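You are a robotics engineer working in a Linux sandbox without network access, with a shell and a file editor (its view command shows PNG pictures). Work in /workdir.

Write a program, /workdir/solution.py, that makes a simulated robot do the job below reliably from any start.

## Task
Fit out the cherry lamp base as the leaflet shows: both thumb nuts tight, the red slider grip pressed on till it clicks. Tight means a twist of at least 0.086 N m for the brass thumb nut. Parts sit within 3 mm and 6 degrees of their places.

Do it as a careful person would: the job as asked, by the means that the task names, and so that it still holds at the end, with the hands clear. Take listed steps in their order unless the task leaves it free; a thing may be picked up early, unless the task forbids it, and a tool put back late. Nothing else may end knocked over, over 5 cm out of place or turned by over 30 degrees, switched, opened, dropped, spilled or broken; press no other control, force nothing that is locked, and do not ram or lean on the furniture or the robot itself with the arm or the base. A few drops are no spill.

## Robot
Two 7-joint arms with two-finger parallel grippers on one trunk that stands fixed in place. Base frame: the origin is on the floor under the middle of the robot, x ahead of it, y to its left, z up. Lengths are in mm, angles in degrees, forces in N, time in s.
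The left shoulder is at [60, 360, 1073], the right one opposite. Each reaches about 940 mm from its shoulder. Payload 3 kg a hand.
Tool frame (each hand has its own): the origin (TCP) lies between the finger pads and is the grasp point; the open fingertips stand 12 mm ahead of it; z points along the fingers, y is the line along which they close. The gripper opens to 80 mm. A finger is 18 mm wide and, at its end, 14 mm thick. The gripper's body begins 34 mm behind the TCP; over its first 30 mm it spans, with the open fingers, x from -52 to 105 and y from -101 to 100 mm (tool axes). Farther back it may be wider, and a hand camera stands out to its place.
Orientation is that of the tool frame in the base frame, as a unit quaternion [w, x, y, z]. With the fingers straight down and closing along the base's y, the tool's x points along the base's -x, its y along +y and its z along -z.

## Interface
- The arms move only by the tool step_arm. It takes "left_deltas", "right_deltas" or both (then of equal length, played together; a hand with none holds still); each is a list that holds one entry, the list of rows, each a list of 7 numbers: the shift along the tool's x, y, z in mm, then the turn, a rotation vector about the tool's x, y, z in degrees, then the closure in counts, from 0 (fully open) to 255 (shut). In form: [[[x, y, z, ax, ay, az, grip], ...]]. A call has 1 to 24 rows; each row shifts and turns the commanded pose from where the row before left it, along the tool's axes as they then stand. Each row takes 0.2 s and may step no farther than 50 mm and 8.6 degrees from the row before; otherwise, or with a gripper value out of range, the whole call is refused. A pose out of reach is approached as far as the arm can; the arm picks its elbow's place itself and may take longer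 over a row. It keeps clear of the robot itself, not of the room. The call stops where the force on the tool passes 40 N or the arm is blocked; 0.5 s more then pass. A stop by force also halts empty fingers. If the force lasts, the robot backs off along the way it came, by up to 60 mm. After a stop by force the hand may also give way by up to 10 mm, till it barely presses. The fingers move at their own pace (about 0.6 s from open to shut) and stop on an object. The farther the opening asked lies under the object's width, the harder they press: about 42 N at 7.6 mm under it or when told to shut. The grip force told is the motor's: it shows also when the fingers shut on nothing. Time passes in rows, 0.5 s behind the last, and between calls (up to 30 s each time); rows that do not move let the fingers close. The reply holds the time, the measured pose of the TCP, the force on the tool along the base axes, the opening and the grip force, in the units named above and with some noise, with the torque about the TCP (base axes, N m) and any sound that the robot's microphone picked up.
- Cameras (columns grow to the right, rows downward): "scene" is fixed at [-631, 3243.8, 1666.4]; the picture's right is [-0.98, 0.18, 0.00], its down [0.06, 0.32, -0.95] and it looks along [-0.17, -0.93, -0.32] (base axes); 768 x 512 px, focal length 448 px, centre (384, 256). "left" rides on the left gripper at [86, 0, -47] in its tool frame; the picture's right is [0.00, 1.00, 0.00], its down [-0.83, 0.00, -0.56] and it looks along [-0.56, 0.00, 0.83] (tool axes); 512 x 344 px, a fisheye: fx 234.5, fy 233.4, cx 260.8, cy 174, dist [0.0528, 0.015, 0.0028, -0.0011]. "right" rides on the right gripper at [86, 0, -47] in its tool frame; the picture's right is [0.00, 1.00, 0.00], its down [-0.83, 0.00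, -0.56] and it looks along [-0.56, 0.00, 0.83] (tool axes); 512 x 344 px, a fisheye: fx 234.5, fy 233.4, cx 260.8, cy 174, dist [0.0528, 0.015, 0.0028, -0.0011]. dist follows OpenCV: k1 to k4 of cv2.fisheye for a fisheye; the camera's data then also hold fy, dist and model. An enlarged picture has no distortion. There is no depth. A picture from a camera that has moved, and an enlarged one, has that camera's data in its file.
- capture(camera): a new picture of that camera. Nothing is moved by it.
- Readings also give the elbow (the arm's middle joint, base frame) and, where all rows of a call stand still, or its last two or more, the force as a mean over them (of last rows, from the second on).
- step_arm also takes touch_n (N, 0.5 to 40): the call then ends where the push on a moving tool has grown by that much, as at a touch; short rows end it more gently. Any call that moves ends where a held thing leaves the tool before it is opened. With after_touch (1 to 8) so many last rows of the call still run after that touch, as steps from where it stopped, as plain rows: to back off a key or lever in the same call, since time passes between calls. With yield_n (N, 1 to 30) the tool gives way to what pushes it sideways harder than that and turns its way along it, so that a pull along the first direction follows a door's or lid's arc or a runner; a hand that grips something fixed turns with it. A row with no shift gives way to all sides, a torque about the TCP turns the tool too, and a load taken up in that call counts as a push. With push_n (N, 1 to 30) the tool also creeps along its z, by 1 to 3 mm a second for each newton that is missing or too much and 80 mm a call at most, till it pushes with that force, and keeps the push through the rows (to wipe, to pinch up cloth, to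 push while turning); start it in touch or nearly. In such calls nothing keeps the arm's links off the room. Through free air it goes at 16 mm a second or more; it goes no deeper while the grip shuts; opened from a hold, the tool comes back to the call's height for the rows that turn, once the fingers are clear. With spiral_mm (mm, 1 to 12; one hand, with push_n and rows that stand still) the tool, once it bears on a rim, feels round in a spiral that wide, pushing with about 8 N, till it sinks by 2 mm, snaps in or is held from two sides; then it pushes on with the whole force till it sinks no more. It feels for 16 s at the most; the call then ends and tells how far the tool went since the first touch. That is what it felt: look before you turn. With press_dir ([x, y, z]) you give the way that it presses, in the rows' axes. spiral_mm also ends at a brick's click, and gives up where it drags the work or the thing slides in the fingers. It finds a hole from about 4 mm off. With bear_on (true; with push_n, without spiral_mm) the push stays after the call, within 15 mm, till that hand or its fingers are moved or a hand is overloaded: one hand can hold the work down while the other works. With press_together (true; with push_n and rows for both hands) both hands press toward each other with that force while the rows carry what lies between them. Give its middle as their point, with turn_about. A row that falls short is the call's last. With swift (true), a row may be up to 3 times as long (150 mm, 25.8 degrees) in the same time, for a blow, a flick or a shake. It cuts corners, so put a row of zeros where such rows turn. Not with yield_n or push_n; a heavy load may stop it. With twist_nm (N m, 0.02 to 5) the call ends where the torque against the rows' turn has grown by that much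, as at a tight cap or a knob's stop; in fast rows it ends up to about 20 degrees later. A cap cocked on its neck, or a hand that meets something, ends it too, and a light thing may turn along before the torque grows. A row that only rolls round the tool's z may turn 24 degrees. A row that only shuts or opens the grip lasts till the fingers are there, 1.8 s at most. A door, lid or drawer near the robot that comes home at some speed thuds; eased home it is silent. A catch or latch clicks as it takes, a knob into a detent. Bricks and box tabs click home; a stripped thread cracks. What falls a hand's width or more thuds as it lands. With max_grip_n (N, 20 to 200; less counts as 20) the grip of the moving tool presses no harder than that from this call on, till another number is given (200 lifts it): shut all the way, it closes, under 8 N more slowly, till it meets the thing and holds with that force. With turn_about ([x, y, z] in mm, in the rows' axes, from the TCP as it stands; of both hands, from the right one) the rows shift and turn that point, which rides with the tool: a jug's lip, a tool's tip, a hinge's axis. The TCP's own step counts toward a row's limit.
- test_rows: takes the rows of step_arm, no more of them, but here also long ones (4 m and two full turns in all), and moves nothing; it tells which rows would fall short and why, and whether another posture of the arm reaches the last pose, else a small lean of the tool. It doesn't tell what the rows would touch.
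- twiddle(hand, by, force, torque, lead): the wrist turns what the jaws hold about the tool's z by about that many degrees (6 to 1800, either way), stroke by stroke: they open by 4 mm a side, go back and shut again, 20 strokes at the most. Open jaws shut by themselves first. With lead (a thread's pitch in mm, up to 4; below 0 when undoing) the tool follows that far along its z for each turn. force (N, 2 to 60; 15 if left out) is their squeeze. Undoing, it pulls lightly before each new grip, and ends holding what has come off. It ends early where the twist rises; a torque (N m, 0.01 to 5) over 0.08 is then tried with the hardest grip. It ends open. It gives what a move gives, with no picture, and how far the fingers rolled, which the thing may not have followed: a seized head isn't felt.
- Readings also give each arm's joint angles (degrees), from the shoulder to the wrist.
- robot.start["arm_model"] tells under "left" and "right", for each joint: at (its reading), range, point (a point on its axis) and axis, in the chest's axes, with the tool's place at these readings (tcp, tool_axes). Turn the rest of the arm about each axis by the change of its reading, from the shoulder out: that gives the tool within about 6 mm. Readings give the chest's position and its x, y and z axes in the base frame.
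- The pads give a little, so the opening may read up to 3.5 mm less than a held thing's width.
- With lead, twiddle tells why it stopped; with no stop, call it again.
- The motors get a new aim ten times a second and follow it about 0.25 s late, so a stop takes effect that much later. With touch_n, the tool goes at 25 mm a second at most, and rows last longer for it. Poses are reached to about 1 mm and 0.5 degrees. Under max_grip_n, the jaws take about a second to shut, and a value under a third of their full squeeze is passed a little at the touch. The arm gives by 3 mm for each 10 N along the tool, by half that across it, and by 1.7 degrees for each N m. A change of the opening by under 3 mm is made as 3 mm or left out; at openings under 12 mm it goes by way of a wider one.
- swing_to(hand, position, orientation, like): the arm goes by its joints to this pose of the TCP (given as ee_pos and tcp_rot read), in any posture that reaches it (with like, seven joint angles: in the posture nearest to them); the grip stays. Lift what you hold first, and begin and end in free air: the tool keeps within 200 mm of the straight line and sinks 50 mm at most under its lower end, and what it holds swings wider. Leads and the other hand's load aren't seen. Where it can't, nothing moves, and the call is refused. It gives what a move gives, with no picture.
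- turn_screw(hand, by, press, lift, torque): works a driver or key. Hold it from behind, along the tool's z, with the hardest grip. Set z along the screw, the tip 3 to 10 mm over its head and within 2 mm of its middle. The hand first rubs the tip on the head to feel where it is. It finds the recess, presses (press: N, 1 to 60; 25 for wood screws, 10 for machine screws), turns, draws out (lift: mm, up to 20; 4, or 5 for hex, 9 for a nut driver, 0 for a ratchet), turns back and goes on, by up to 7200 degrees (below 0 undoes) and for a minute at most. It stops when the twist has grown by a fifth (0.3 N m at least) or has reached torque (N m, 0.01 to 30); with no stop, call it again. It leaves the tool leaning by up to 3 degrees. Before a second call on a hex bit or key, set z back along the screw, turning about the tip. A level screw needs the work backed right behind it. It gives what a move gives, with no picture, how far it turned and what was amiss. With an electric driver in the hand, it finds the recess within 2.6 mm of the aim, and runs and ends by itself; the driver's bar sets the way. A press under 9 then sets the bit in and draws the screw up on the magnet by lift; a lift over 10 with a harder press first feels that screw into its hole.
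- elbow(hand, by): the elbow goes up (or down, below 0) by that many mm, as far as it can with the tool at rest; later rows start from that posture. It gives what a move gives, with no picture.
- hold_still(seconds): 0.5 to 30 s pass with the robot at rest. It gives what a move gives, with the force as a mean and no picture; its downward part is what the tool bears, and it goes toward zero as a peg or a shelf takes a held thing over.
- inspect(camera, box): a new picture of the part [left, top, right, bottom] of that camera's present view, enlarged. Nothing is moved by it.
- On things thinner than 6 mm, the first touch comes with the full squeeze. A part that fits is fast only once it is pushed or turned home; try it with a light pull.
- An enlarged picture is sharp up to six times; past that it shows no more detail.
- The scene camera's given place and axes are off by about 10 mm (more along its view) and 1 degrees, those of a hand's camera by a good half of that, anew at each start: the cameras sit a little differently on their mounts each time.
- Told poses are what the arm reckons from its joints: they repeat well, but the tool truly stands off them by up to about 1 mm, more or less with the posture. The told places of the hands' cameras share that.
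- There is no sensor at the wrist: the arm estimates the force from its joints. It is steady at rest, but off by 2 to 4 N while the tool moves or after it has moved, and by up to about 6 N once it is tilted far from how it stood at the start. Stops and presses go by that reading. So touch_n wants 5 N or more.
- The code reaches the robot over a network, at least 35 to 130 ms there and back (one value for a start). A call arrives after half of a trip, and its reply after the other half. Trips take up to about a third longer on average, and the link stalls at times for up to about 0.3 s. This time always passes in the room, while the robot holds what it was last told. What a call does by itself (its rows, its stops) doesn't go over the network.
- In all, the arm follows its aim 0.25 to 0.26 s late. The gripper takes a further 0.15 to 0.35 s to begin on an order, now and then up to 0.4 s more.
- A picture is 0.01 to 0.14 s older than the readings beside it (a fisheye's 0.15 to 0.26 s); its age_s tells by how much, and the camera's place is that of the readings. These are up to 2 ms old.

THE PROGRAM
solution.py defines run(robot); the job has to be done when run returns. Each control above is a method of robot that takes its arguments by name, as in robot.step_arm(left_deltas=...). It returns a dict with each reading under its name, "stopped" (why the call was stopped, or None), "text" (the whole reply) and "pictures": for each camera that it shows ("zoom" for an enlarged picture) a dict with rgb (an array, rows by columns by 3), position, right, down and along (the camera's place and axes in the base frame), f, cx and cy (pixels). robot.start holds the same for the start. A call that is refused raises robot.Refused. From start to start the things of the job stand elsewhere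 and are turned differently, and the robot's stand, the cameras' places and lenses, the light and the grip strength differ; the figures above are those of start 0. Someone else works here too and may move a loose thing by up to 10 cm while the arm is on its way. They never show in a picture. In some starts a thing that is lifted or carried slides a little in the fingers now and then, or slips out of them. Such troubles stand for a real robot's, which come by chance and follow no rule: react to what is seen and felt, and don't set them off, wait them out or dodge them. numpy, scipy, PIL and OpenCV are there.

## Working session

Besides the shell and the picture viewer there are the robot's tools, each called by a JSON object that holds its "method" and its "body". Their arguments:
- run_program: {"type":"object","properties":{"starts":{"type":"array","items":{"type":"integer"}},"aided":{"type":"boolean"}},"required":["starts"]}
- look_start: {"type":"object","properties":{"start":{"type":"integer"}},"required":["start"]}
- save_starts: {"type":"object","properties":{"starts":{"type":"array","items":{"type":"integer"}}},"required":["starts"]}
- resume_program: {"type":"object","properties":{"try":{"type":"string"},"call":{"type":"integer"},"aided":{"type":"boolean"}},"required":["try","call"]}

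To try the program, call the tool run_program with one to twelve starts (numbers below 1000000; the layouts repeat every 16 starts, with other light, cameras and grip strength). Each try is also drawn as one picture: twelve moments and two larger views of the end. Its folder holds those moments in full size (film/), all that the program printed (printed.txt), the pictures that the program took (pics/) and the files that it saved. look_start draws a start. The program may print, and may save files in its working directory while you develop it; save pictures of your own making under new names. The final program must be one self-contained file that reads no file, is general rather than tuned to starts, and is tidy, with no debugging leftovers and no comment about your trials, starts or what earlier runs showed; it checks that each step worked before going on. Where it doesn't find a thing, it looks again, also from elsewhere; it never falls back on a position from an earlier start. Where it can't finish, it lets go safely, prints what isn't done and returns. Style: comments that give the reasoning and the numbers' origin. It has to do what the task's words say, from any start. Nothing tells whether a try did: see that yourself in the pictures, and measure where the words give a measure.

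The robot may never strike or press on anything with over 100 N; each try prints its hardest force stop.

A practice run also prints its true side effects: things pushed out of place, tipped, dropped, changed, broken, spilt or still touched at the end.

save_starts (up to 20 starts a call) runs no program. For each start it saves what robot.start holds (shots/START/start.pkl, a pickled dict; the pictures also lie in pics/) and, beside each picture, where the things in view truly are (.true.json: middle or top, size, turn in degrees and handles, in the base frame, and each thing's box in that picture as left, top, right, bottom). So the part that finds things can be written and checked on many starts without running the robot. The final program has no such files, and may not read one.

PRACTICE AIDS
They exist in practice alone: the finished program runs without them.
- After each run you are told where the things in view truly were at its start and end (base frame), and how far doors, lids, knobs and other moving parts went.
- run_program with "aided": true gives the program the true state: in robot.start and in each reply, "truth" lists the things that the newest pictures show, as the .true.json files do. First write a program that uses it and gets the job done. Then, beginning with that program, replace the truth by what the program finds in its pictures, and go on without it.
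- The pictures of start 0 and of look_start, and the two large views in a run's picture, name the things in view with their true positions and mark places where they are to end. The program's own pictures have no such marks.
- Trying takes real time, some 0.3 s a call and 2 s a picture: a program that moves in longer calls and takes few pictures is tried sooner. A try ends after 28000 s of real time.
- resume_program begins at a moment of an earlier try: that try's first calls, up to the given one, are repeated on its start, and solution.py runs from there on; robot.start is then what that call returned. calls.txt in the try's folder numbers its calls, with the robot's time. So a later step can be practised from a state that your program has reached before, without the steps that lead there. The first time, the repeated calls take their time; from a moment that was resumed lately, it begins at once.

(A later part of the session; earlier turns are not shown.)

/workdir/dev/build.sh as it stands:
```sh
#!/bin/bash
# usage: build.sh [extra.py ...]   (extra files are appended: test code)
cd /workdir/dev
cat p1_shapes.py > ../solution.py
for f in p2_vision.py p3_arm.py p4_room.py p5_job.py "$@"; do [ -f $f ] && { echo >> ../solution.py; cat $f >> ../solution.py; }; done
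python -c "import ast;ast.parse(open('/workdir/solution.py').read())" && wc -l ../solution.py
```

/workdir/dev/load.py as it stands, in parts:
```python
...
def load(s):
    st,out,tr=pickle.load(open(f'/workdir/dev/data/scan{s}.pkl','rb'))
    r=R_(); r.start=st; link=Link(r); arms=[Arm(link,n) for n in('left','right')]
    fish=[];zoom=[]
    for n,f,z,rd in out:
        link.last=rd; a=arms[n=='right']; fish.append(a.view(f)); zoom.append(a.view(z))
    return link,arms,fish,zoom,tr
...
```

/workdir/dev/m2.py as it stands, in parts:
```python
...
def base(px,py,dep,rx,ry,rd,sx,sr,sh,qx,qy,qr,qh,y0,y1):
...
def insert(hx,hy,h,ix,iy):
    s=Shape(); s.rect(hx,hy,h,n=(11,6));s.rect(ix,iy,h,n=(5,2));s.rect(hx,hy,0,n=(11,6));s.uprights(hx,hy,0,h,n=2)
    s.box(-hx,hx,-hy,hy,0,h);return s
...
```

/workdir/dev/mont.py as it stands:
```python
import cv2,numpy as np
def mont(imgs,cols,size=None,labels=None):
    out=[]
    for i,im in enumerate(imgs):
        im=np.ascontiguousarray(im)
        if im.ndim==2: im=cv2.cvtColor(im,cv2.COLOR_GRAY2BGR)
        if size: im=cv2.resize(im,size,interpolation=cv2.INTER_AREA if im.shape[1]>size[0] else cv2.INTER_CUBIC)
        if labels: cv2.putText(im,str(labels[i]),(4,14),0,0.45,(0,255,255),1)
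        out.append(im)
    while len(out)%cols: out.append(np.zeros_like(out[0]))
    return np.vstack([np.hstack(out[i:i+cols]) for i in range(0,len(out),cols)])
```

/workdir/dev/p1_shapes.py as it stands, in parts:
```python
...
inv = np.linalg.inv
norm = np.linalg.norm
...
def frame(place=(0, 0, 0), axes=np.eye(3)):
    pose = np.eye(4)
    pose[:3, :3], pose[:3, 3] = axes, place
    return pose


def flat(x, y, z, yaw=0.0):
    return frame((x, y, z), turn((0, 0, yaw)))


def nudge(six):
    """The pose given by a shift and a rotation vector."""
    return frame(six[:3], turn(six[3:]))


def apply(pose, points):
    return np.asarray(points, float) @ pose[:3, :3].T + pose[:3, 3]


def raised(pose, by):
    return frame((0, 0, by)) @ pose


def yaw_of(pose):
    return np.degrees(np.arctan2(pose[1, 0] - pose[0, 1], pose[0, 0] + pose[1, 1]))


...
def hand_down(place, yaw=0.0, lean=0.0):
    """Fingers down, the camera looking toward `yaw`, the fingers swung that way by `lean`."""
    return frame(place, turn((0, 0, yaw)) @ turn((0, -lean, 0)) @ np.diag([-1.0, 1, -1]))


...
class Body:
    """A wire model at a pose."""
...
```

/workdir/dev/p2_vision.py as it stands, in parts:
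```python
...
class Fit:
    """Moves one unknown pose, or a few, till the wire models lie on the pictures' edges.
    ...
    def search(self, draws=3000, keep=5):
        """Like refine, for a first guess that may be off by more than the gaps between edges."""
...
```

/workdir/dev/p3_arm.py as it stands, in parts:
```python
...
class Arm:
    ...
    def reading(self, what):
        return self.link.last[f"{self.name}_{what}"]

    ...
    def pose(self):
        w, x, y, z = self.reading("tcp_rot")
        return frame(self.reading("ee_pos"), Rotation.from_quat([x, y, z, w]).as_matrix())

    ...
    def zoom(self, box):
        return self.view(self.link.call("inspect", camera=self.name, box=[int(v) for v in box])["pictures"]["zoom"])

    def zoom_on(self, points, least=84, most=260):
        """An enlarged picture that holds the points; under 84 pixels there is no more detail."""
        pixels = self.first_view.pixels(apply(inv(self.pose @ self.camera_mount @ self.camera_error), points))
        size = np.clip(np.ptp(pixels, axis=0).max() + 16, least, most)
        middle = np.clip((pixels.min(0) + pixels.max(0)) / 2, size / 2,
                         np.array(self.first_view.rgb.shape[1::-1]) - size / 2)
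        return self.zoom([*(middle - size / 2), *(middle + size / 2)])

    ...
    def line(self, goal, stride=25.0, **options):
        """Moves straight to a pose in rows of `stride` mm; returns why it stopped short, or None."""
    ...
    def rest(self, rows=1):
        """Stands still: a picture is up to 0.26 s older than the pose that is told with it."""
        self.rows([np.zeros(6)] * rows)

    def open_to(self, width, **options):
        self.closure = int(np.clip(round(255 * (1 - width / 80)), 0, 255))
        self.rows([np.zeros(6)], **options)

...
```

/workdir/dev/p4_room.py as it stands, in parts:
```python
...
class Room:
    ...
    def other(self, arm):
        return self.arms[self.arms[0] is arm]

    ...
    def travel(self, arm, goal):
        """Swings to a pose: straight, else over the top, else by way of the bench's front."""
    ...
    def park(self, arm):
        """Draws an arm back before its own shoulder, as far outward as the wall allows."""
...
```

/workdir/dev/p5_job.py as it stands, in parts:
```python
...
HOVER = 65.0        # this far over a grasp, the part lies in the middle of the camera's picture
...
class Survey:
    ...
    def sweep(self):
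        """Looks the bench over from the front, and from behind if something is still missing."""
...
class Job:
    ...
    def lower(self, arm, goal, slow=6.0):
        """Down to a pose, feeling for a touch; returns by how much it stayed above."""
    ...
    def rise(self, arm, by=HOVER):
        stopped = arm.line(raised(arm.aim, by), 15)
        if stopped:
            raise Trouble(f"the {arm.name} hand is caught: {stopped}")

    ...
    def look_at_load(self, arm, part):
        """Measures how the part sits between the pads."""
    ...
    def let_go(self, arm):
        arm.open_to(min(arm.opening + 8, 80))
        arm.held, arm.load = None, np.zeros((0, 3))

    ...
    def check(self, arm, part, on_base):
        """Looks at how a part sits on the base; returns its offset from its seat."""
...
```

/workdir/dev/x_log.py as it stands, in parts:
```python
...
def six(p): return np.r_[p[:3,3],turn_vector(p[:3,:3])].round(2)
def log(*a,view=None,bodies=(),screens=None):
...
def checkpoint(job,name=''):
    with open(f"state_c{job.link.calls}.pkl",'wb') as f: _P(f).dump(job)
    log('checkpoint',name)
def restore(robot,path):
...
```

View /tmp/m.png

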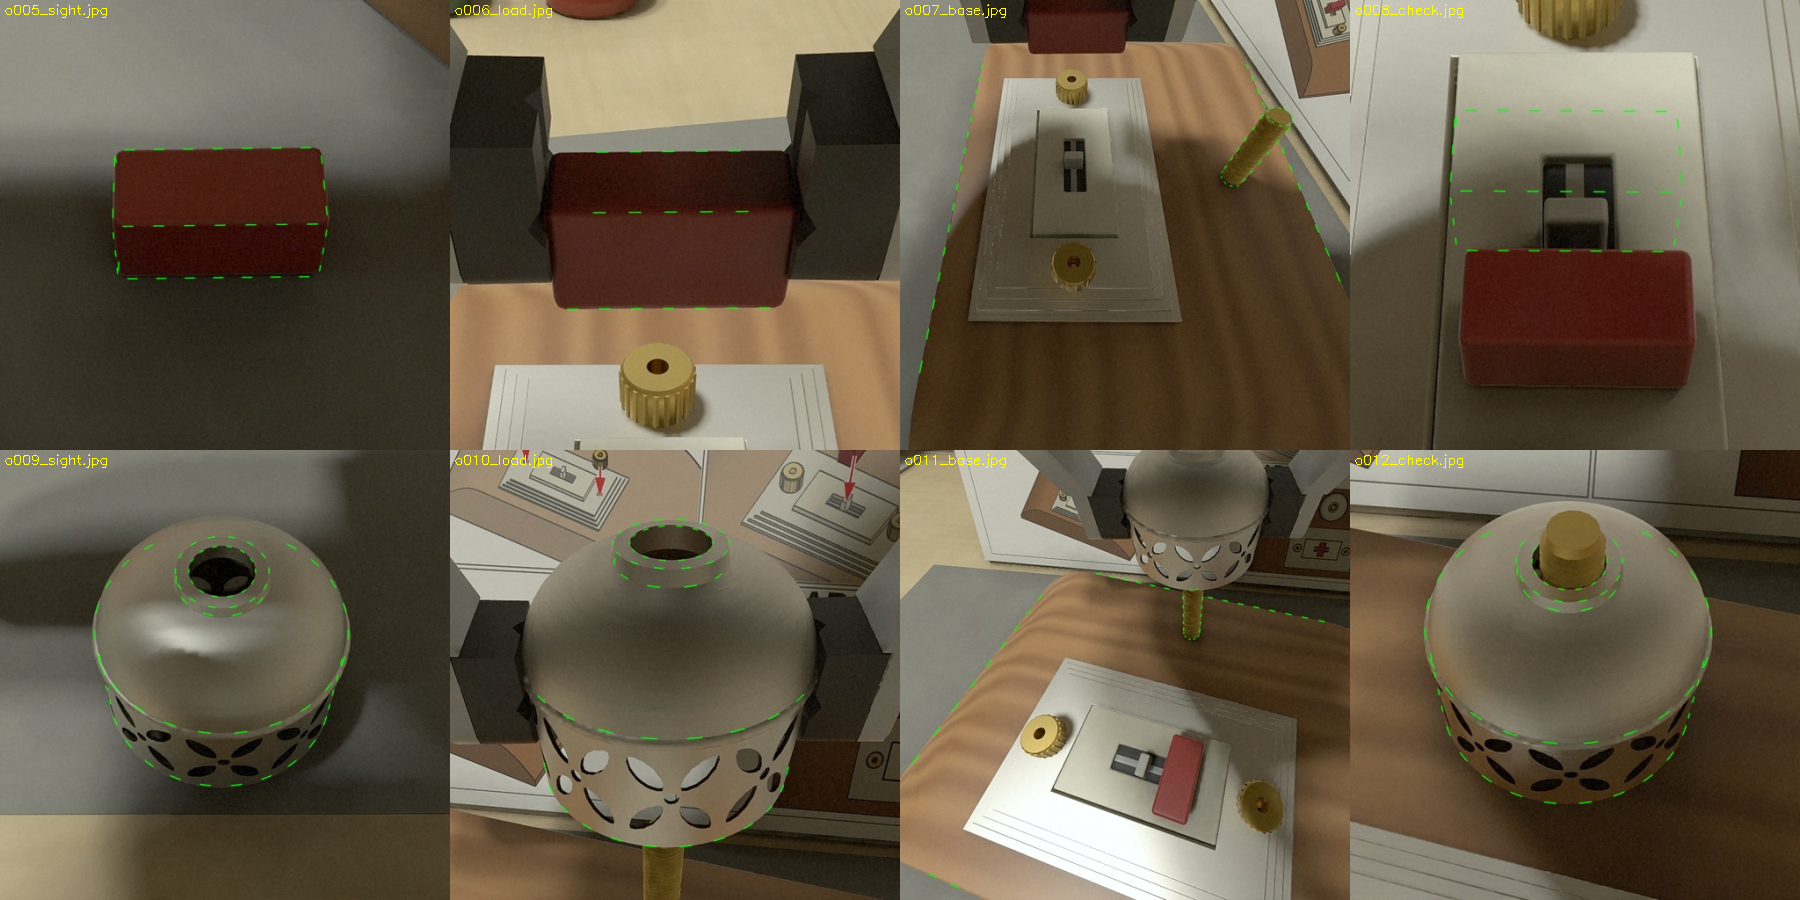

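```bash
cd /workdir/dev
cat > x_t2.py <<'EOF'
def run(robot):
    job=restore(robot,'/workdir/runs/019_start1/state_c192.pkl')
    arm=job.arms[1]; part=job.parts[6]
    old=arm.held.copy()
    arm.held=old@inv(nudge([2.47,0,-0.94,0,0.74,0]))
    hand=arm.aim@old; hand=raised(hand,-(HOVER-15))@inv(arm.held)
    on_base=inv(job.base.pose)@hand@arm.held
    arm.open_to(0,max_grip_n=200)
    arm.line(raised(hand,40))
    job.lower(arm,raised(hand,10),6)
    for i in range(24):
        off=(inv(hand)@arm.pose)[:3,3]*(1,1,0)
        arm.line(raised(arm.aim,-1)@frame(-0.6*off*(i<3))); arm.rest(2)
        f=arm.reading('force')
        log('touch',six(inv(hand)@arm.aim)[:3],six(inv(hand)@arm.pose)[:3],f,arm.opening)
        if abs(f[2])>28: break
    checkpoint(job,'pressed')
    arm.line(raised(arm.pose,0.0))
    job.let_go(arm); job.rise(arm); job.check(arm,part,on_base); part.done=True
EOF
./build.sh x_log.py x_t2.py
```

```text
1518 ../solution.py
```

{"method": "resume_program", "body": {"try": "runs/019_start1", "call": 192}}

```text
start 1: the program ran to its end; ended at 487 s after 56 calls; force stops 0; side effects: none; picture: runs/020_start1/film.png
truly, at the start (base frame, mm): cherry lamp base middle [785.0, -172.0, 785.0], turned -99.0 degrees; pocket liner middle [630.0, -115.0, 753.0], turned -169.0 degrees; dimmer module middle [790.0, 17.0, 760.0], turned -2.0 degrees; dimmer insert middle [632.0, 72.0, 745.0], turned -55.0 degrees; stepped switch plate middle [792.0, -412.0, 756.0], turned 0.0 degrees; pierced dome middle [561.0, -325.0, 758.0], turned -21.0 degrees; brass thumb nut middle [623.0, -442.0, 745.0], turned 168.0 degrees; brass thumb nut middle [696.0, -431.0, 745.0], turned 127.0 degrees; slider grip middle [642.0, -260.0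, 746.0], turned 43.0 degrees; small buffing block middle [587.0, 200.0, 758.0], turned -84.0 degrees; dusting brush middle [662.0, 160.0, 775.0], turned -90.0 degrees; filler wax stick middle [652.0, 220.0, 771.0], turned -90.0 degrees; sealed polish flask middle [712.0, 215.0, 776.0], turned -90.0 degrees; sealed wax pot middle [787.0, 210.0, 757.0], turned -90.0 degrees
truly, at the end (base frame, mm): cherry lamp base middle [784.0, -172.0, 785.0], turned -99.0 degrees; dimmer module middle [759.0, -168.0, 783.0], turned 81.0 degrees; dimmer insert middle [759.0, -168.0, 791.0], turned 81.0 degrees; stepped switch plate middle [759.0, -167.0, 790.0], turned 81.0 degrees; pierced dome middle [561.0, -325.0, 758.0], turned -21.0 degrees; brass thumb nut middle [765.0, -122.0, 799.0], turned -136.0 degrees; brass thumb nut middle [744.0, -246.0, 791.0], turned -77.0 degrees; slider grip middle [759.0, -168.0, 804.0], turned 81.0 degrees; leaflet middle [1014.0, -179.0, 873.0], turned -90.0 degrees; dusting brush middle [662.0, 160.0, 775.0], turned -90.0 degrees; sealed wax pot middle [787.0, 210.0, 757.0], turned -90.0 degrees; sealed polish flask middle [712.0, 215.0, 776.0], turned -90.0 degrees; filler wax stick middle [652.0, 220.0, 771.0], turned -90.0 degrees; small buffing block middle [587.0, 200.0, 758.0], turned -84.0 degrees
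[439 c196] lower [-0.2  -0.26 -0.04 -0.11  0.04 -0.09] [1.7, -0.9, 0.5] None
[441 c198] touch [ 0.13  0.16 -9.  ] [-0.05 -0.07 -8.64] [1.2, -1.4, 0.9] 26.3
[443 c200] touch [ 0.15  0.2  -8.  ] [-0.26 -0.14 -7.94] [1.2, -1.3, 0.8] 26.3
[444 c202] touch [ 0.31  0.28 -7.  ] [-0.07 -0.17 -6.84] [0.9, -1.8, 0.9] 26.3
[446 c204] touch [ 0.31  0.28 -6.  ] [-0.05 -0.07 -5.94] [0.9, -1.4, 0.9] 26.3
[448 c206] touch [ 0.3   0.28 -5.  ] [ 0.47  0.05 -5.34] [1.0, 0.4, 2.3] 26.3
[450 c208] touch [ 0.3   0.28 -4.  ] [ 0.11 -0.3  -4.64] [1.7, -0.4, 3.0] 26.3
[452 c210] touch [ 0.3   0.28 -3.  ] [ 0.35 -0.04 -2.84] [1.1, -1.1, 1.0] 26.3
[454 c212] touch [ 0.3   0.28 -2.  ] [ 0.23 -0.12 -1.84] [1.2, -1.0, 1.5] 26.3
[456 c214] touch [ 0.29  0.28 -1.  ] [ 0.23 -0.12 -1.24] [1.5, -0.9, 2.4] 26.3
[458 c216] touch [0.29 0.28 0.  ] [ 0.03 -0.09 -1.14] [1.4, -1.0, 4.0] 26.3
[459 c218] touch [0.29 0.28 1.  ] [-0.11 -0.37 -1.14] [1.3, -1.0, 5.5] 26.3
[461 c220] touch [0.29 0.28 2.  ] [-0.38 -0.13 -1.14] [1.6, -1.3, 6.9] 26.3
[463 c222] touch [0.28 0.27 3.  ] [-0.14 -0.57 -1.14] [0.8, -0.6, 8.6] 26.3
[465 c224] touch [0.28 0.27 4.  ] [-0.34 -0.54 -1.04] [0.5, -1.8, 10.2] 26.3
[466 c226] touch [0.28 0.27 5.  ] [-0.24 -0.55 -1.04] [0.5, -1.0, 11.7] 26.3
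[468 c228] touch [0.28 0.27 6.  ] [-0.24 -0.55 -1.04] [-0.4, -1.1, 13.5] 26.3
[470 c230] touch [0.28 0.27 7.  ] [-0.26 -0.65 -0.94] [-1.4, -1.3, 15.3] 26.3
[472 c232] touch [0.27 0.27 8.  ] [-0.26 -0.65 -0.94] [-2.4, -1.6, 17.0] 26.3
[474 c234] touch [0.27 0.27 9.  ] [-0.26 -0.65 -0.84] [-3.2, -1.8, 18.8] 26.3
   TEXT: heard: snap
[475 c236] touch [ 0.27  0.27 10.  ] [ 0.03 -0.09 -0.04] [-4.5, -2.5, 19.3] 26.3
[477 c238] touch [ 0.27  0.27 11.  ] [ 0.02 -0.19 -0.04] [-8.0, -4.1, 21.9] 26.3
[479 c240] touch [ 0.26  0.27 12.  ] [ 0.02 -0.19 -0.04] [-6.0, -4.3, 22.7] 26.3
[481 c242] touch [ 0.26  0.27 13.  ] [ 0.02 -0.19 -0.04] [-6.9, -4.6, 24.4] 26.3
[483 c244] touch [ 0.26  0.27 14.  ] [ 0.02 -0.19 -0.04] [-7.7, -4.9, 26.3] 26.3
[483 c244] checkpoint pressed
[487 c248] check slider grip 0.55 [ 0.26 -0.67  0.9   0.25  0.25  0.32] #1
```

```bash
cd /workdir/dev && cat > x_t2.py <<'EOF'
def run(robot):
    job=restore(robot,'/workdir/runs/018_start1/state_c146.pkl')
    arm=job.arms[1]; part=job.parts[4]
    hand=raised(arm.aim,-(HOVER-15))
    arm.line(raised(hand,20),10)
    for dx,dy in [(x,0) for x in np.arange(-2.5,2.6,0.5)]+[(0,y) for y in np.arange(-2.5,2.6,0.5)]:
        h=hand@frame((dx,dy,0))
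        arm.line(raised(h,9),3)
        arm.line(raised(h,3),1.5)
        log('probe',dx,dy,six(inv(hand)@arm.pose)[:3],arm.reading('force'),arm.opening)
    arm.line(raised(hand,20),10)
    job.look_at_load(arm,part)
EOF
./build.sh x_log.py x_t2.py
```

```text
1511 ../solution.py
```

{"method": "resume_program", "body": {"try": "runs/018_start1", "call": 146}}

```text
start 1: the program ran to its end; ended at 261 s after 47 calls; force stops 0; side effects: dm nut0 is still touched; picture: runs/021_start1/film.png
truly, at the start (base frame, mm): cherry lamp base middle [785.0, -172.0, 785.0], turned -99.0 degrees; pocket liner middle [630.0, -115.0, 753.0], turned -169.0 degrees; dimmer module middle [790.0, 17.0, 760.0], turned -2.0 degrees; dimmer insert middle [632.0, 72.0, 745.0], turned -55.0 degrees; stepped switch plate middle [792.0, -412.0, 756.0], turned 0.0 degrees; pierced dome middle [561.0, -325.0, 758.0], turned -21.0 degrees; brass thumb nut middle [623.0, -442.0, 745.0], turned 168.0 degrees; brass thumb nut middle [696.0, -431.0, 745.0], turned 127.0 degrees; slider grip middle [642.0, -260.0, 746.0], turned 43.0 degrees; small buffing block middle [587.0, 200.0, 758.0], turned -84.0 degrees; dusting brush middle [662.0, 160.0, 775.0], turned -90.0 degrees; filler wax stick middle [652.0, 220.0, 771.0], turned -90.0 degrees; sealed polish flask middle [712.0, 215.0, 776.0], turned -90.0 degrees; sealed wax pot middle [787.0, 210.0, 757.0], turned -90.0 degrees
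truly, at the end (base frame, mm): cherry lamp base middle [784.0, -171.0, 785.0], turned -99.0 degrees; dimmer module middle [759.0, -167.0, 783.0], turned 81.0 degrees; dimmer insert middle [760.0, -167.0, 791.0], turned 81.0 degrees; stepped switch plate middle [760.0, -167.0, 790.0], turned 81.0 degrees; pierced dome middle [561.0, -325.0, 758.0], turned -21.0 degrees; brass thumb nut middle [767.0, -121.0, 817.0], turned -137.0 degrees; brass thumb nut middle [696.0, -431.0, 745.0], turned 127.0 degrees; slider grip middle [642.0, -260.0, 746.0], turned 43.0 degrees; leaflet middle [1014.0, -179.0, 873.0], turned -90.0 degrees; dusting brush middle [662.0, 160.0, 775.0], turned -90.0 degrees; sealed wax pot middle [787.0, 210.0, 757.0], turned -90.0 degrees; sealed polish flask middle [712.0, 215.0, 776.0], turned -90.0 degrees; filler wax stick middle [652.0, 220.0, 771.0], turned -90.0 degrees; small buffing block middle [587.0, 200.0, 758.0], turned -84.0 degrees
[204 c149] probe -2.5 0 [-1.93  0.1  -6.02] [-0.9, -0.2, 5.8] 14.6
[207 c151] probe -2.0 0 [-2.55  0.23 -5.92] [-0.9, 1.1, 6.4] 14.6
[210 c153] probe -1.5 0 [-1.86  0.4  -5.72] [0.6, 0.3, 4.8] 14.6
[212 c155] probe -1.0 0 [-1.15  0.38 -6.91] [0.5, -0.3, 7.1] 14.6
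[215 c157] probe -0.5 0 [-0.53  0.25 -6.21] [3.2, -0.5, 6.3] 14.6
[218 c159] probe 0.0 0 [ 0.55  0.47 -6.8 ] [-0.9, -1.7, 5.7] 14.6
[220 c161] probe 0.5 0 [ 0.84  0.6  -6.5 ] [-1.2, -1.7, 6.0] 14.6
[223 c163] probe 1.0 0 [ 1.26  0.44 -6.6 ] [0.9, -2.2, 4.9] 14.6
[226 c165] probe 1.5 0 [ 1.83  0.71 -6.6 ] [0.2, -2.0, 5.9] 14.6
[228 c167] probe 2.0 0 [ 3.06  0.54 -7.29] [-2.8, -1.7, 8.0] 14.6
[231 c169] probe 2.5 0 [ 3.26  0.56 -6.79] [-1.2, -0.6, 7.1] 14.6
[234 c171] probe 0 -2.5 [ 3.09  0.24 -6.59] [-5.5, 1.7, 8.2] 14.6
[237 c173] probe 0 -2.0 [ 3.06  0.54 -6.49] [-6.5, 0.2, 7.5] 14.6
[239 c175] probe 0 -1.5 [ 2.88  0.32 -6.59] [-7.0, 0.2, 7.0] 14.6
[242 c177] probe 0 -1.0 [ 2.77  0.41 -6.59] [-7.6, -1.8, 7.6] 14.6
[244 c179] probe 0 -0.5 [ 2.77  0.41 -6.59] [-7.9, -1.7, 8.1] 14.6
[247 c181] probe 0 0.0 [ 2.95  0.63 -6.59] [-6.2, -3.0, 7.7] 14.6
[250 c183] probe 0 0.5 [ 2.74  0.7  -6.39] [-6.3, -3.1, 8.2] 14.6
[252 c185] probe 0 1.0 [ 2.52  0.88 -6.49] [-7.1, -5.0, 8.9] 14.6
[255 c187] probe 0 1.5 [ 2.75  0.61 -6.49] [-7.0, -5.2, 8.5] 14.6
[257 c189] probe 0 2.0 [ 2.44  0.67 -6.19] [-7.0, -6.9, 8.4] 14.6
[260 c191] probe 0 2.5 [ 2.82  0.81 -6.19] [-4.8, -6.7, 8.3] 14.6
[261 c193] load thumb nut 0.7 [ 0.56 -0.9  -0.31  0.92  0.63 -0.02] 14.6 #1
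```

```bash
cd /workdir/runs && python - <<'EOF'
import pickle,numpy as np,sys,cv2
sys.path.insert(0,'/workdir/dev')
from mont import mont
src=open('/workdir/solution.py').read(); g={'__name__':'sol'}; exec(src,g)
class R: start=None
j=g['restore'](R,'018_start1/state_c146.pkl'); a=j.arms[1]
print(g['six'](j.base.pose), g['six'](a.aim), g['six'](a.camera_error))
for f in ('018_start1/o006_load.pkl','021_start1/o001_load.pkl'):
    d=pickle.load(open(f,'rb')); print(d['data']['position'], g['six'](d['poses'][0]))
cv2.imwrite('/tmp/m.png',mont([cv2.imread(f) for f in ('018_start1/o006_load.jpg','021_start1/o001_load.jpg','019_start1/o002_load.jpg')],3,(512,512)))
EOF
sed -n 140,148p 021_start1/calls.txt;  sed -n 140,148p 018_start1/calls.txt
```

```text
[ 758.87 -168.36  786.38   -0.01   -0.01  -98.82] [ 764.66 -122.79  860.29    9.75 -179.4    -0.17] [3.36 2.15 0.63 0.14 0.33 0.14]
[ 682.2 -133.7  923.9] [ 767.59 -123.23  858.94    0.02    0.     66.39]
[ 678.9 -131.7  878.8] [ 765.3  -121.09  813.46    0.48    1.14   66.38]
140 192.9 s step_arm
141 194.1 s step_arm
142 195.7 s step_arm
143 198.7 s swing_to
144 198.8 s inspect
145 198.9 s inspect
146 200.5 s step_arm
147 201.7 s step_arm
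148 203.1 s step_arm
140 192.9 s step_arm
141 194.1 s step_arm
142 195.7 s step_arm
143 198.7 s swing_to
144 198.8 s inspect
145 198.9 s inspect
146 200.5 s step_arm
147 202.7 s step_arm
148 204.3 s step_arm
```

View /tmp/m.png

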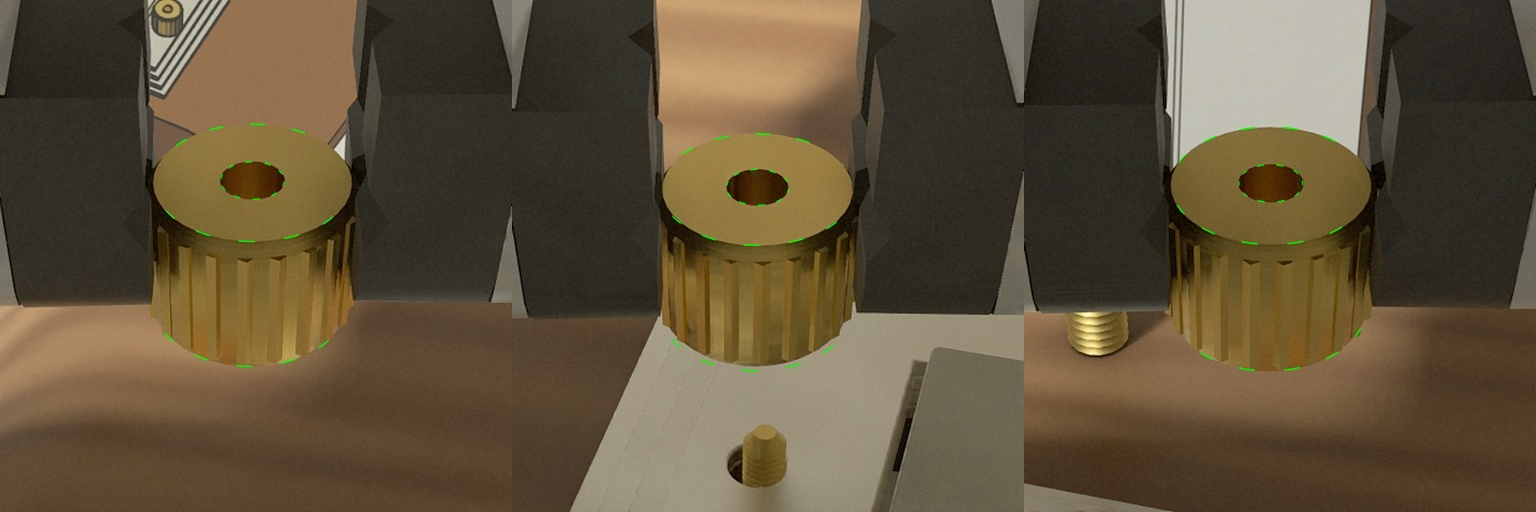

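```bash
cd /workdir/dev && cat > x_t2.py <<'EOF'
def run(robot):
    job=restore(robot,'/workdir/runs/018_start1/state_c146.pkl')
    arm=job.arms[1]; part=job.parts[4]
    hand=raised(arm.aim,-(HOVER-15))
    arm.line(raised(hand,12),10)
    held=arm.held.copy()
    def nut():
        v=arm.zoom((215,150,305,240)); b=Body(part.shape,arm.pose@held)
        s=Fit([v],[(b,(3,3,3,4,4,1e-3))]).search()
        return round(s,2),(inv(v.tool)@b.pose)[:3,3].round(2)
    log(nut())
    for dx,dy in [(0,0),(1,0),(-1,0),(0,1),(0,-1),(2,0),(-2,0),(0,2),(0,-2),(3,0),(-3,0),(0,0)]:
        h=hand@frame((dx,dy,0))
        arm.line(raised(h,9),3); a=six(inv(hand)@arm.pose)[:3]
        arm.line(raised(h,3.5),1.0); b=six(inv(hand)@arm.pose)[:3]; f=arm.reading('force')
        arm.line(raised(h,12),3); c=six(inv(hand)@arm.pose)[:3]
        log('probe',dx,dy,a,b,f,c,arm.reading('force'),nut())
EOF
./build.sh x_log.py x_t2.py
```

```text
1516 ../solution.py
```

{"method": "resume_program", "body": {"try": "runs/018_start1", "call": 146}}

```text
start 1: the program ran to its end; ended at 252 s after 50 calls; force stops 0; side effects: dm nut0 is still touched; picture: runs/022_start1/film.png
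truly, at the start (base frame, mm): cherry lamp base middle [785.0, -172.0, 785.0], turned -99.0 degrees; pocket liner middle [630.0, -115.0, 753.0], turned -169.0 degrees; dimmer module middle [790.0, 17.0, 760.0], turned -2.0 degrees; dimmer insert middle [632.0, 72.0, 745.0], turned -55.0 degrees; stepped switch plate middle [792.0, -412.0, 756.0], turned 0.0 degrees; pierced dome middle [561.0, -325.0, 758.0], turned -21.0 degrees; brass thumb nut middle [623.0, -442.0, 745.0], turned 168.0 degrees; brass thumb nut middle [696.0, -431.0, 745.0], turned 127.0 degrees; slider grip middle [642.0, -260.0, 746.0], turned 43.0 degrees; small buffing block middle [587.0, 200.0, 758.0], turned -84.0 degrees; dusting brush middle [662.0, 160.0, 775.0], turned -90.0 degrees; filler wax stick middle [652.0, 220.0, 771.0], turned -90.0 degrees; sealed polish flask middle [712.0, 215.0, 776.0], turned -90.0 degrees; sealed wax pot middle [787.0, 210.0, 757.0], turned -90.0 degrees
truly, at the end (base frame, mm): cherry lamp base middle [784.0, -172.0, 786.0], turned -98.0 degrees; dimmer module middle [759.0, -167.0, 785.0], turned 82.0 degrees; dimmer insert middle [759.0, -168.0, 793.0], turned 82.0 degrees; stepped switch plate middle [758.0, -167.0, 791.0], turned 82.0 degrees; pierced dome middle [561.0, -325.0, 758.0], turned -21.0 degrees; brass thumb nut middle [764.0, -123.0, 805.0], turned -137.0 degrees; brass thumb nut middle [696.0, -431.0, 745.0], turned 127.0 degrees; slider grip middle [642.0, -260.0, 746.0], turned 43.0 degrees; leaflet middle [1014.0, -179.0, 873.0], turned -90.0 degrees; dusting brush middle [662.0, 160.0, 775.0], turned -90.0 degrees; sealed wax pot middle [787.0, 210.0, 757.0], turned -90.0 degrees; sealed polish flask middle [712.0, 215.0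, 776.0], turned -90.0 degrees; filler wax stick middle [652.0, 220.0, 771.0], turned -90.0 degrees; small buffing block middle [587.0, 200.0, 758.0], turned -84.0 degrees
[202 c148] (np.float64(0.56), array([-1.34, -0.24, 16.39]))
[206 c152] probe 0 0 [-0.23  0.39 -9.21] [-0.39 -0.24 -5.11] [0.2, -0.8, 2.6] [ 1.15 -0.47 -6.1 ] [1.3, -1.3, -12.8] (np.float64(0.51), array([-1.6 , -0.23, 16.85]))
[210 c156] probe 1 0 [ 0.79  0.09 -5.7 ] [ 0.79  0.09 -5.7 ] [-2.2, -0.6, -0.6] [ 1.16 -0.47 -7.2 ] [1.6, 0.5, -12.9] (np.float64(0.57), array([-1.31, -0.27, 17.15]))
[214 c160] probe -1 0 [-1.08  0.69 -6.21] [-1.08  0.69 -6.21] [-3.0, -1.0, 0.7] [-0.7   0.03 -7.71] [1.8, -0.3, -11.5] (np.float64(0.51), array([-0.98, -0.25, 17.16]))
[218 c164] probe 0 1 [-0.46  0.46 -6.31] [-0.36  0.47 -6.31] [3.8, -1.3, 2.7] [ 1.32  0.75 -6.6 ] [3.2, -1.5, -11.1] (np.float64(0.57), array([-0.51, -0.29, 16.9 ]))
[222 c168] probe 0 -1 [ 0.03  1.52 -6.5 ] [-0.07  1.51 -6.5 ] [-4.0, 1.5, 0.4] [-0.17  0.79 -8.91] [1.2, 2.8, -11.1] (np.float64(0.53), array([-0.73, -0.13, 17.4 ]))
[227 c172] probe 2 0 [ 1.37  1.26 -6.8 ] [ 1.37  1.26 -6.8 ] [-2.2, 0.9, 0.5] [ 2.    0.22 -8.4 ] [2.1, 2.6, -10.6] (np.float64(0.61), array([-0.61, -0.09, 17.46]))
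[231 c176] probe -2 0 [-1.57  1.44 -6.81] [-1.76  1.42 -6.81] [-6.3, 0.9, 2.4] [-1.56  0.54 -8.22] [0.6, 2.7, -10.1] (np.float64(0.58), array([-0.73, -0.09, 17.76]))
[235 c180] probe 0 2 [-0.61  0.94 -6.91] [-0.61  0.94 -6.91] [-1.7, -3.8, 2.3] [ 0.33  1.65 -7.5 ] [1.9, -1.7, -10.9] (np.float64(0.61), array([-0.63, -0.21, 17.76]))
[239 c184] probe 0 -2 [-0.28  0.78 -7.31] [-0.28  0.78 -7.31] [-2.8, 2.7, 1.0] [-0.06 -0.3  -8.91] [0.0, 3.2, -10.1] (np.float64(0.64), array([-0.46, -0.15, 17.88]))
[243 c188] probe 3 0 [ 1.44 -0.24 -7.3 ] [ 1.44 -0.24 -7.3 ] [1.6, -1.8, 6.7] [ 3.06 -0.36 -7.59] [4.5, -0.2, -5.5] (np.float64(0.39), array([-0.47, -0.74, 17.41]))
[248 c192] probe -3 0 [-0.2   0.99 -7.51] [-1.3   0.87 -6.61] [-10.4, -3.5, 7.7] [-2.02  0.99 -6.92] [-2.6, 0.2, -9.9] (np.float64(0.66), array([-0.18, -0.24, 18.17]))
[252 c196] probe 0 0 [-0.44  0.36 -6.81] [-0.44  0.36 -6.81] [-7.1, -1.6, 1.8] [-0.17 -0.21 -8.31] [-0.6, -0.7, -11.2] (np.float64(0.63), array([-0.18, -0.15, 18.36]))
```

```bash
cd /workdir/dev
cat > x_t2.py <<'EOF'
def run(robot):
    job=restore(robot,'/workdir/runs/018_start1/state_c146.pkl')
    arm=job.arms[1]; part=job.parts[4]
    hand=raised(arm.aim,-(HOVER-15))
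    arm.line(raised(hand,12),10)
    held=arm.held.copy()
    def nut():
        v=arm.zoom((215,150,305,240)); b=Body(part.shape,arm.pose@held)
        s=Fit([v],[(b,(3,3,3,4,4,1e-3))]).search()
        return round(float(s),2),(inv(v.tool)@b.pose)[:3,3].round(2)
    for d in ((1,0),(0,1),(-1,0),(0,-1)):
      for r in (3,2.5,2,1.5,1,0.5,0):
        h=hand@frame((r*d[0],r*d[1],0))
        arm.line(raised(h,9),3); a=six(inv(hand)@arm.pose)[:3]
        arm.line(raised(h,3),1.0); b=six(inv(hand)@arm.pose)[:3]; f=arm.reading('force')
        arm.line(raised(h,8.5),2); c=six(inv(hand)@arm.pose)[:3]
        log('probe',d,r,a,b,f,c,arm.reading('force'))
        if c[2]>-7.3:
            about=held[:3,3]*(1,1,0)
            goal=arm.aim@frame(about)@flat(0,0,0,-60)@frame(-about)
            back=arm.aim
            arm.line(goal); log('undone',six(inv(hand)@arm.pose),arm.reading('force'))
            if (inv(hand)@arm.pose)[2,3]>-7.6: return
            arm.line(raised(goal,4)); arm.line(raised(back,4)); log(nut())
            break
        arm.line(raised(h,11),3)
EOF
./build.sh x_log.py x_t2.py
```

```text
1525 ../solution.py
```

{"method": "resume_program", "body": {"try": "runs/018_start1", "call": 146}}

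```text
start 1: the program ran to its end; ended at 248 s after 36 calls; force stops 0; side effects: dm nut0 is still touched; picture: runs/023_start1/film.png
truly, at the start (base frame, mm): cherry lamp base middle [785.0, -172.0, 785.0], turned -99.0 degrees; pocket liner middle [630.0, -115.0, 753.0], turned -169.0 degrees; dimmer module middle [790.0, 17.0, 760.0], turned -2.0 degrees; dimmer insert middle [632.0, 72.0, 745.0], turned -55.0 degrees; stepped switch plate middle [792.0, -412.0, 756.0], turned 0.0 degrees; pierced dome middle [561.0, -325.0, 758.0], turned -21.0 degrees; brass thumb nut middle [623.0, -442.0, 745.0], turned 168.0 degrees; brass thumb nut middle [696.0, -431.0, 745.0], turned 127.0 degrees; slider grip middle [642.0, -260.0, 746.0], turned 43.0 degrees; small buffing block middle [587.0, 200.0, 758.0], turned -84.0 degrees; dusting brush middle [662.0, 160.0, 775.0], turned -90.0 degrees; filler wax stick middle [652.0, 220.0, 771.0], turned -90.0 degrees; sealed polish flask middle [712.0, 215.0, 776.0], turned -90.0 degrees; sealed wax pot middle [787.0, 210.0, 757.0], turned -90.0 degrees
truly, at the end (base frame, mm): cherry lamp base middle [784.0, -170.0, 785.0], turned -99.0 degrees; pocket liner middle [759.0, -166.0, 769.0], turned -99.0 degrees; dimmer module middle [759.0, -166.0, 783.0], turned 81.0 degrees; dimmer insert middle [760.0, -167.0, 791.0], turned 81.0 degrees; stepped switch plate middle [759.0, -166.0, 790.0], turned 81.0 degrees; pierced dome middle [561.0, -325.0, 758.0], turned -21.0 degrees; brass thumb nut middle [766.0, -121.0, 805.0], turned -84.0 degrees; brass thumb nut middle [696.0, -431.0, 745.0], turned 127.0 degrees; slider grip middle [642.0, -260.0, 746.0], turned 43.0 degrees; leaflet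 middle [1014.0, -179.0, 873.0], turned -90.0 degrees; dusting brush middle [662.0, 160.0, 775.0], turned -90.0 degrees; sealed wax pot middle [787.0, 210.0, 757.0], turned -90.0 degrees; sealed polish flask middle [712.0, 215.0, 776.0], turned -90.0 degrees; filler wax stick middle [652.0, 220.0, 771.0], turned -90.0 degrees; small buffing block middle [587.0, 200.0, 758.0], turned -84.0 degrees
[206 c150] probe (1, 0) 3 [ 2.86  0.62 -9.09] [ 2.77  0.3  -5.29] [-0.2, -0.6, 3.9] [ 2.89  0.32 -8.29] [0.7, 0.3, -1.1]
[211 c154] probe (1, 0) 2.5 [ 2.77  0.51 -8.79] [ 2.34  0.56 -5.29] [-1.9, 0.4, 6.8] [ 2.57  0.49 -7.49] [0.6, 0.4, -0.6]
[216 c158] probe (1, 0) 2 [ 1.4   0.16 -8.7 ] [ 1.35  0.45 -5.4 ] [0.7, 0.0, 4.9] [ 2.13  0.74 -7.19] [0.4, 0.0, -0.4]
[218 c159] undone [  1.24  -1.17  -8.1   -0.07  -0.26 -59.86] [1.5, -0.2, 0.3]
[222 c162] (0.44, array([-1.47, -0.26, 16.54]))
[226 c165] probe (0, 1) 3 [ 0.03  3.53 -8.5 ] [-0.28  3.39 -5.6 ] [-1.6, -1.3, 7.7] [-0.16  3.31 -7.5 ] [0.9, -0.1, 1.2]
[231 c169] probe (0, 1) 2.5 [ 0.15  2.34 -7.9 ] [-0.2  2.7 -5.4] [-0.6, -0.2, 8.1] [-0.16  2.4  -7.4 ] [1.5, 0.5, 1.7]
[236 c173] probe (0, 1) 2 [-0.09  2.71 -7.8 ] [-0.37  2.38 -5.3 ] [-0.3, 0.8, 6.9] [-0.26  2.39 -7.5 ] [1.9, -0.1, -0.3]
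[240 c177] probe (0, 1) 1.5 [-0.04  1.41 -8.3 ] [-0.19  1.69 -5.41] [-1.8, -0.9, 6.6] [-0.16  1.5  -7.61] [0.8, -0.5, -0.6]
[245 c181] probe (0, 1) 1 [-0.06  1.51 -7.9 ] [-0.38  1.57 -5.31] [-1.5, 0.4, 5.5] [ 0.05  1.31 -5.  ] [1.6, 0.4, -3.8]
[248 c182] undone [ -0.29  -0.03  -7.51   0.15  -0.01 -59.54] [-0.9, -1.7, -1.3]
```

```bash
cd /workdir/dev
cat > x_t3.py <<'EOF'
def run(robot):
    job=Job(robot); job.survey.sweep(); checkpoint(job,'surveyed')
    base=job.base; out=[]
    arm=min(job.arms,key=lambda a:norm(a.chain.shoulder-base.pose[:3,3]))
    job.room.park(job.room.other(arm)); arm.open_to(80)
    for h in (75,140):
        for yaw in ((-135,-90,0,90,135) if h==75 else (135,90,0,-90,-135)):
            pose=hand_down(base.pose[:3,3]+(0,0,h),yaw_of(job.room.bench.pose)+yaw)
            try: job.room.travel(arm,pose)
            except Trouble as t: log(t); continue
            v=arm.zoom_on(apply(base.pose, [(x, y, 0) for x in (-70, 70) for y in (-55, 85)]), most=300)
            out.append((h,yaw,v.data,v.opening,arm.pose))
    for w in (80,60,40,20):
        arm.open_to(w); arm.rest(2); v=arm.zoom((110,120,410,344) if w>50 else (180,140,340,300)); out.append(('f',w,v.data,v.opening,arm.pose))
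    pickle.dump((arm.name,out,arm.camera_mount),open('cal.pkl','wb'))
EOF
./build.sh x_log.py x_t3.py
```

```text
1514 ../solution.py
```

{"method": "run_program", "body": {"starts": [1,20,29]}}

```text
start 1: the program ran to its end; ended at 69 s after 61 calls; force stops 0; side effects: none; picture: runs/024_start1/film.png
truly, at the start (base frame, mm): cherry lamp base middle [785.0, -172.0, 785.0], turned -99.0 degrees; pocket liner middle [630.0, -115.0, 753.0], turned -169.0 degrees; dimmer module middle [790.0, 17.0, 760.0], turned -2.0 degrees; dimmer insert middle [632.0, 72.0, 745.0], turned -55.0 degrees; stepped switch plate middle [792.0, -412.0, 756.0], turned 0.0 degrees; pierced dome middle [561.0, -325.0, 758.0], turned -21.0 degrees; brass thumb nut middle [623.0, -442.0, 745.0], turned 168.0 degrees; brass thumb nut middle [696.0, -431.0, 745.0], turned 127.0 degrees; slider grip middle [642.0, -260.0, 746.0], turned 43.0 degrees; small buffing block middle [587.0, 200.0, 758.0], turned -84.0 degrees; dusting brush middle [662.0, 160.0, 775.0], turned -90.0 degrees; filler wax stick middle [652.0, 220.0, 771.0], turned -90.0 degrees; sealed polish flask middle [712.0, 215.0, 776.0], turned -90.0 degrees; sealed wax pot middle [787.0, 210.0, 757.0], turned -90.0 degrees
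truly, at the end (base frame, mm): cherry lamp base middle [785.0, -172.0, 785.0], turned -99.0 degrees; pocket liner middle [630.0, -115.0, 753.0], turned -169.0 degrees; dimmer module middle [790.0, 17.0, 760.0], turned -2.0 degrees; dimmer insert middle [632.0, 72.0, 745.0], turned -55.0 degrees; stepped switch plate middle [792.0, -412.0, 756.0], turned 0.0 degrees; pierced dome middle [561.0, -325.0, 758.0], turned -21.0 degrees; brass thumb nut middle [623.0, -442.0, 745.0], turned 168.0 degrees; brass thumb nut middle [696.0, -431.0, 745.0], turned 127.0 degrees; slider grip middle [642.0, -260.0, 746.0], turned 43.0 degrees; leaflet middle [1014.0, -179.0, 873.0], turned -90.0 degrees; dusting brush middle [662.0, 160.0, 775.0], turned -90.0 degrees; sealed wax pot middle [787.0, 210.0, 757.0], turned -90.0 degrees; sealed polish flask middle [712.0, 215.0, 776.0], turned -90.0 degrees; filler wax stick middle [652.0, 220.0, 771.0], turned -90.0 degrees; small buffing block middle [587.0, 200.0, 758.0], turned -84.0 degrees
[24 c31] found switch plate [(np.float64(0.73), array([ 799., -415.,  740.])), (np.float64(0.99), array([ 792., -412.,  752.]))]
[24 c31] found dimmer module [(np.float64(0.99), array([789.,  17., 740.]))]
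[24 c31] found pocket liner [(np.float64(1.14), array([ 630., -115.,  740.]))]
[24 c31] found dimmer insert [(np.float64(1.44), array([631.,  71., 741.])), (np.float64(0.81), array([638.,  61., 740.])), (np.float64(0.77), array([623.,  82., 740.]))]
[24 c31] found pierced dome [(np.float64(1.07), array([ 561., -326.,  740.]))]
[24 c31] found slider grip [(np.float64(1.16), array([ 642., -261.,  740.])), (np.float64(0.84), array([ 644., -263.,  740.]))]
[24 c31] found thumb nut [(np.float64(1.01), array([ 622., -443.,  740.])), (np.float64(0.88), array([ 696., -431.,  740.]))]
[24 c31] found thumb nut [(np.float64(0.88), array([ 696., -431.,  740.]))]
[24 c31] checkpoint surveyed
[39 c33] the right arm has no clear way to [ 759. -168.  861.]
[60 c49] the right arm has no clear way to [ 759. -168.  926.]

start 20: the program ran to its end; ended at 65 s after 61 calls; force stops 0; side effects: none; picture: runs/024_start20/film.png
truly, at the start (base frame, mm): cherry lamp base middle [771.0, -186.0, 785.0], turned -103.0 degrees; pocket liner middle [824.0, 137.0, 753.0], turned -16.0 degrees; dimmer module middle [719.0, 9.0, 760.0], turned -6.0 degrees; dimmer insert middle [607.0, -73.0, 745.0], turned -116.0 degrees; stepped switch plate middle [792.0, -412.0, 756.0], turned 0.0 degrees; pierced dome middle [670.0, -417.0, 758.0], turned -154.0 degrees; brass thumb nut middle [575.0, -203.0, 745.0], turned 10.0 degrees; brass thumb nut middle [876.0, -422.0, 745.0], turned 148.0 degrees; slider grip middle [611.0, 12.0, 746.0], turned 75.0 degrees; small buffing block middle [587.0, 200.0, 758.0], turned -84.0 degrees; dusting brush middle [662.0, 160.0, 775.0], turned -90.0 degrees; filler wax stick middle [652.0, 220.0, 771.0], turned -90.0 degrees
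truly, at the end (base frame, mm): cherry lamp base middle [771.0, -186.0, 785.0], turned -103.0 degrees; pocket liner middle [824.0, 137.0, 753.0], turned -16.0 degrees; dimmer module middle [719.0, 9.0, 760.0], turned -6.0 degrees; dimmer insert middle [607.0, -73.0, 745.0], turned -116.0 degrees; stepped switch plate middle [792.0, -412.0, 756.0], turned 0.0 degrees; pierced dome middle [670.0, -417.0, 758.0], turned -154.0 degrees; brass thumb nut middle [575.0, -203.0, 745.0], turned 10.0 degrees; brass thumb nut middle [876.0, -422.0, 745.0], turned 148.0 degrees; slider grip middle [611.0, 12.0, 746.0], turned 75.0 degrees; leaflet middle [1015.0, -197.0, 873.0], turned -94.0 degrees; dusting brush middle [662.0, 160.0, 775.0], turned -90.0 degrees; sealed polish flask middle [712.0, 215.0, 776.0], turned -90.0 degrees; sealed wax pot middle [787.0, 210.0, 757.0], turned -90.0 degrees; filler wax stick middle [652.0, 220.0, 771.0], turned -90.0 degrees; small buffing block middle [587.0, 200.0, 758.0], turned -84.0 degrees
[21 c31] found switch plate [(np.float64(0.71), array([ 800., -410.,  740.])), (np.float64(0.81), array([ 793., -409.,  752.]))]
[21 c31] found dimmer module [(np.float64(0.95), array([718.,  12., 740.]))]
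[21 c31] found pocket liner [(np.float64(1.14), array([822., 143., 740.])), (np.float64(0.69), array([841., 137., 740.]))]
[21 c31] found dimmer insert [(np.float64(1.31), array([606., -70., 740.])), (np.float64(0.62), array([591., 203., 740.])), (np.float64(0.76), array([611., -60., 741.])), (np.float64(0.75), array([601., -80., 740.]))]
[21 c31] found pierced dome [(np.float64(0.85), array([ 670., -415.,  740.]))]
[21 c31] found slider grip [(np.float64(0.99), array([609.,  14., 741.]))]
[21 c31] found thumb nut [(np.float64(0.96), array([ 575., -201.,  740.])), (np.float64(0.69), array([ 877., -419.,  740.]))]
[21 c31] found thumb nut [(np.float64(0.69), array([ 877., -419.,  740.]))]
[21 c31] checkpoint surveyed
[37 c33] the right arm has no clear way to [ 745. -176.  861.]
[57 c49] the right arm has no clear way to [ 745. -176.  926.]

start 29: the program ran to its end; ended at 68 s after 58 calls; force stops 0; side effects: none; picture: runs/024_start29/film.png
truly, at the start (base frame, mm): cherry lamp base middle [757.0, 320.0, 785.0], turned -43.0 degrees; pocket liner middle [506.0, 294.0, 753.0], turned -18.0 degrees; dimmer module middle [554.0, 472.0, 760.0], turned -85.0 degrees; dimmer insert middle [427.0, 398.0, 745.0], turned -119.0 degrees; stepped switch plate middle [922.0, 198.0, 756.0], turned 45.0 degrees; pierced dome middle [838.0, 48.0, 758.0], turned -150.0 degrees; brass thumb nut middle [733.0, 163.0, 745.0], turned -168.0 degrees; brass thumb nut middle [768.0, 114.0, 745.0], turned 43.0 degrees; slider grip middle [661.0, 119.0, 746.0], turned -11.0 degrees; dusting brush middle [426.0, 511.0, 775.0], turned -45.0 degrees; small buffing block middle [344.0, 486.0, 758.0], turned -39.0 degrees; filler wax stick middle [376.0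, 546.0, 771.0], turned -45.0 degrees; sealed polish flask middle [422.0, 585.0, 776.0], turned -45.0 degrees; sealed wax pot middle [479.0, 634.0, 757.0], turned -45.0 degrees
truly, at the end (base frame, mm): cherry lamp base middle [757.0, 320.0, 785.0], turned -43.0 degrees; pocket liner middle [506.0, 294.0, 753.0], turned -18.0 degrees; dimmer module middle [554.0, 472.0, 760.0], turned -85.0 degrees; dimmer insert middle [427.0, 398.0, 745.0], turned -119.0 degrees; stepped switch plate middle [922.0, 198.0, 756.0], turned 45.0 degrees; pierced dome middle [838.0, 48.0, 758.0], turned -150.0 degrees; brass thumb nut middle [733.0, 163.0, 745.0], turned -168.0 degrees; brass thumb nut middle [768.0, 114.0, 745.0], turned 43.0 degrees; slider grip middle [661.0, 119.0, 746.0], turned -11.0 degrees; leaflet middle [833.0, 543.0, 873.0], turned -44.0 degrees; dusting brush middle [426.0, 511.0, 775.0], turned -45.0 degrees
[20 c29] found switch plate [(np.float64(0.74), array([930., 200., 740.])), (np.float64(0.99), array([922., 198., 752.]))]
[20 c29] found dimmer module [(np.float64(1.09), array([553., 472., 740.]))]
[20 c29] found pocket liner [(np.float64(1.16), array([505., 294., 740.]))]
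[20 c29] found dimmer insert [(np.float64(1.53), array([426., 397., 741.])), (np.float64(0.83), array([418., 383., 741.])), (np.float64(0.62), array([347., 491., 740.])), (np.float64(0.74), array([433., 408., 741.])), (np.float64(0.63), array([437., 391., 740.]))]
[20 c29] found pierced dome [(np.float64(0.93), array([838.,  48., 740.]))]
[20 c29] found slider grip [(np.float64(1.21), array([661., 118., 740.]))]
[20 c29] found thumb nut [(np.float64(1.06), array([733., 163., 740.])), (np.float64(1.1), array([768., 114., 740.]))]
[20 c29] found thumb nut [(np.float64(1.06), array([733., 163., 740.]))]
[20 c29] checkpoint surveyed
[41 c36] the left arm has no clear way to [739. 302. 861.]
[48 c40] the left arm has no clear way to [739. 302. 926.]
```

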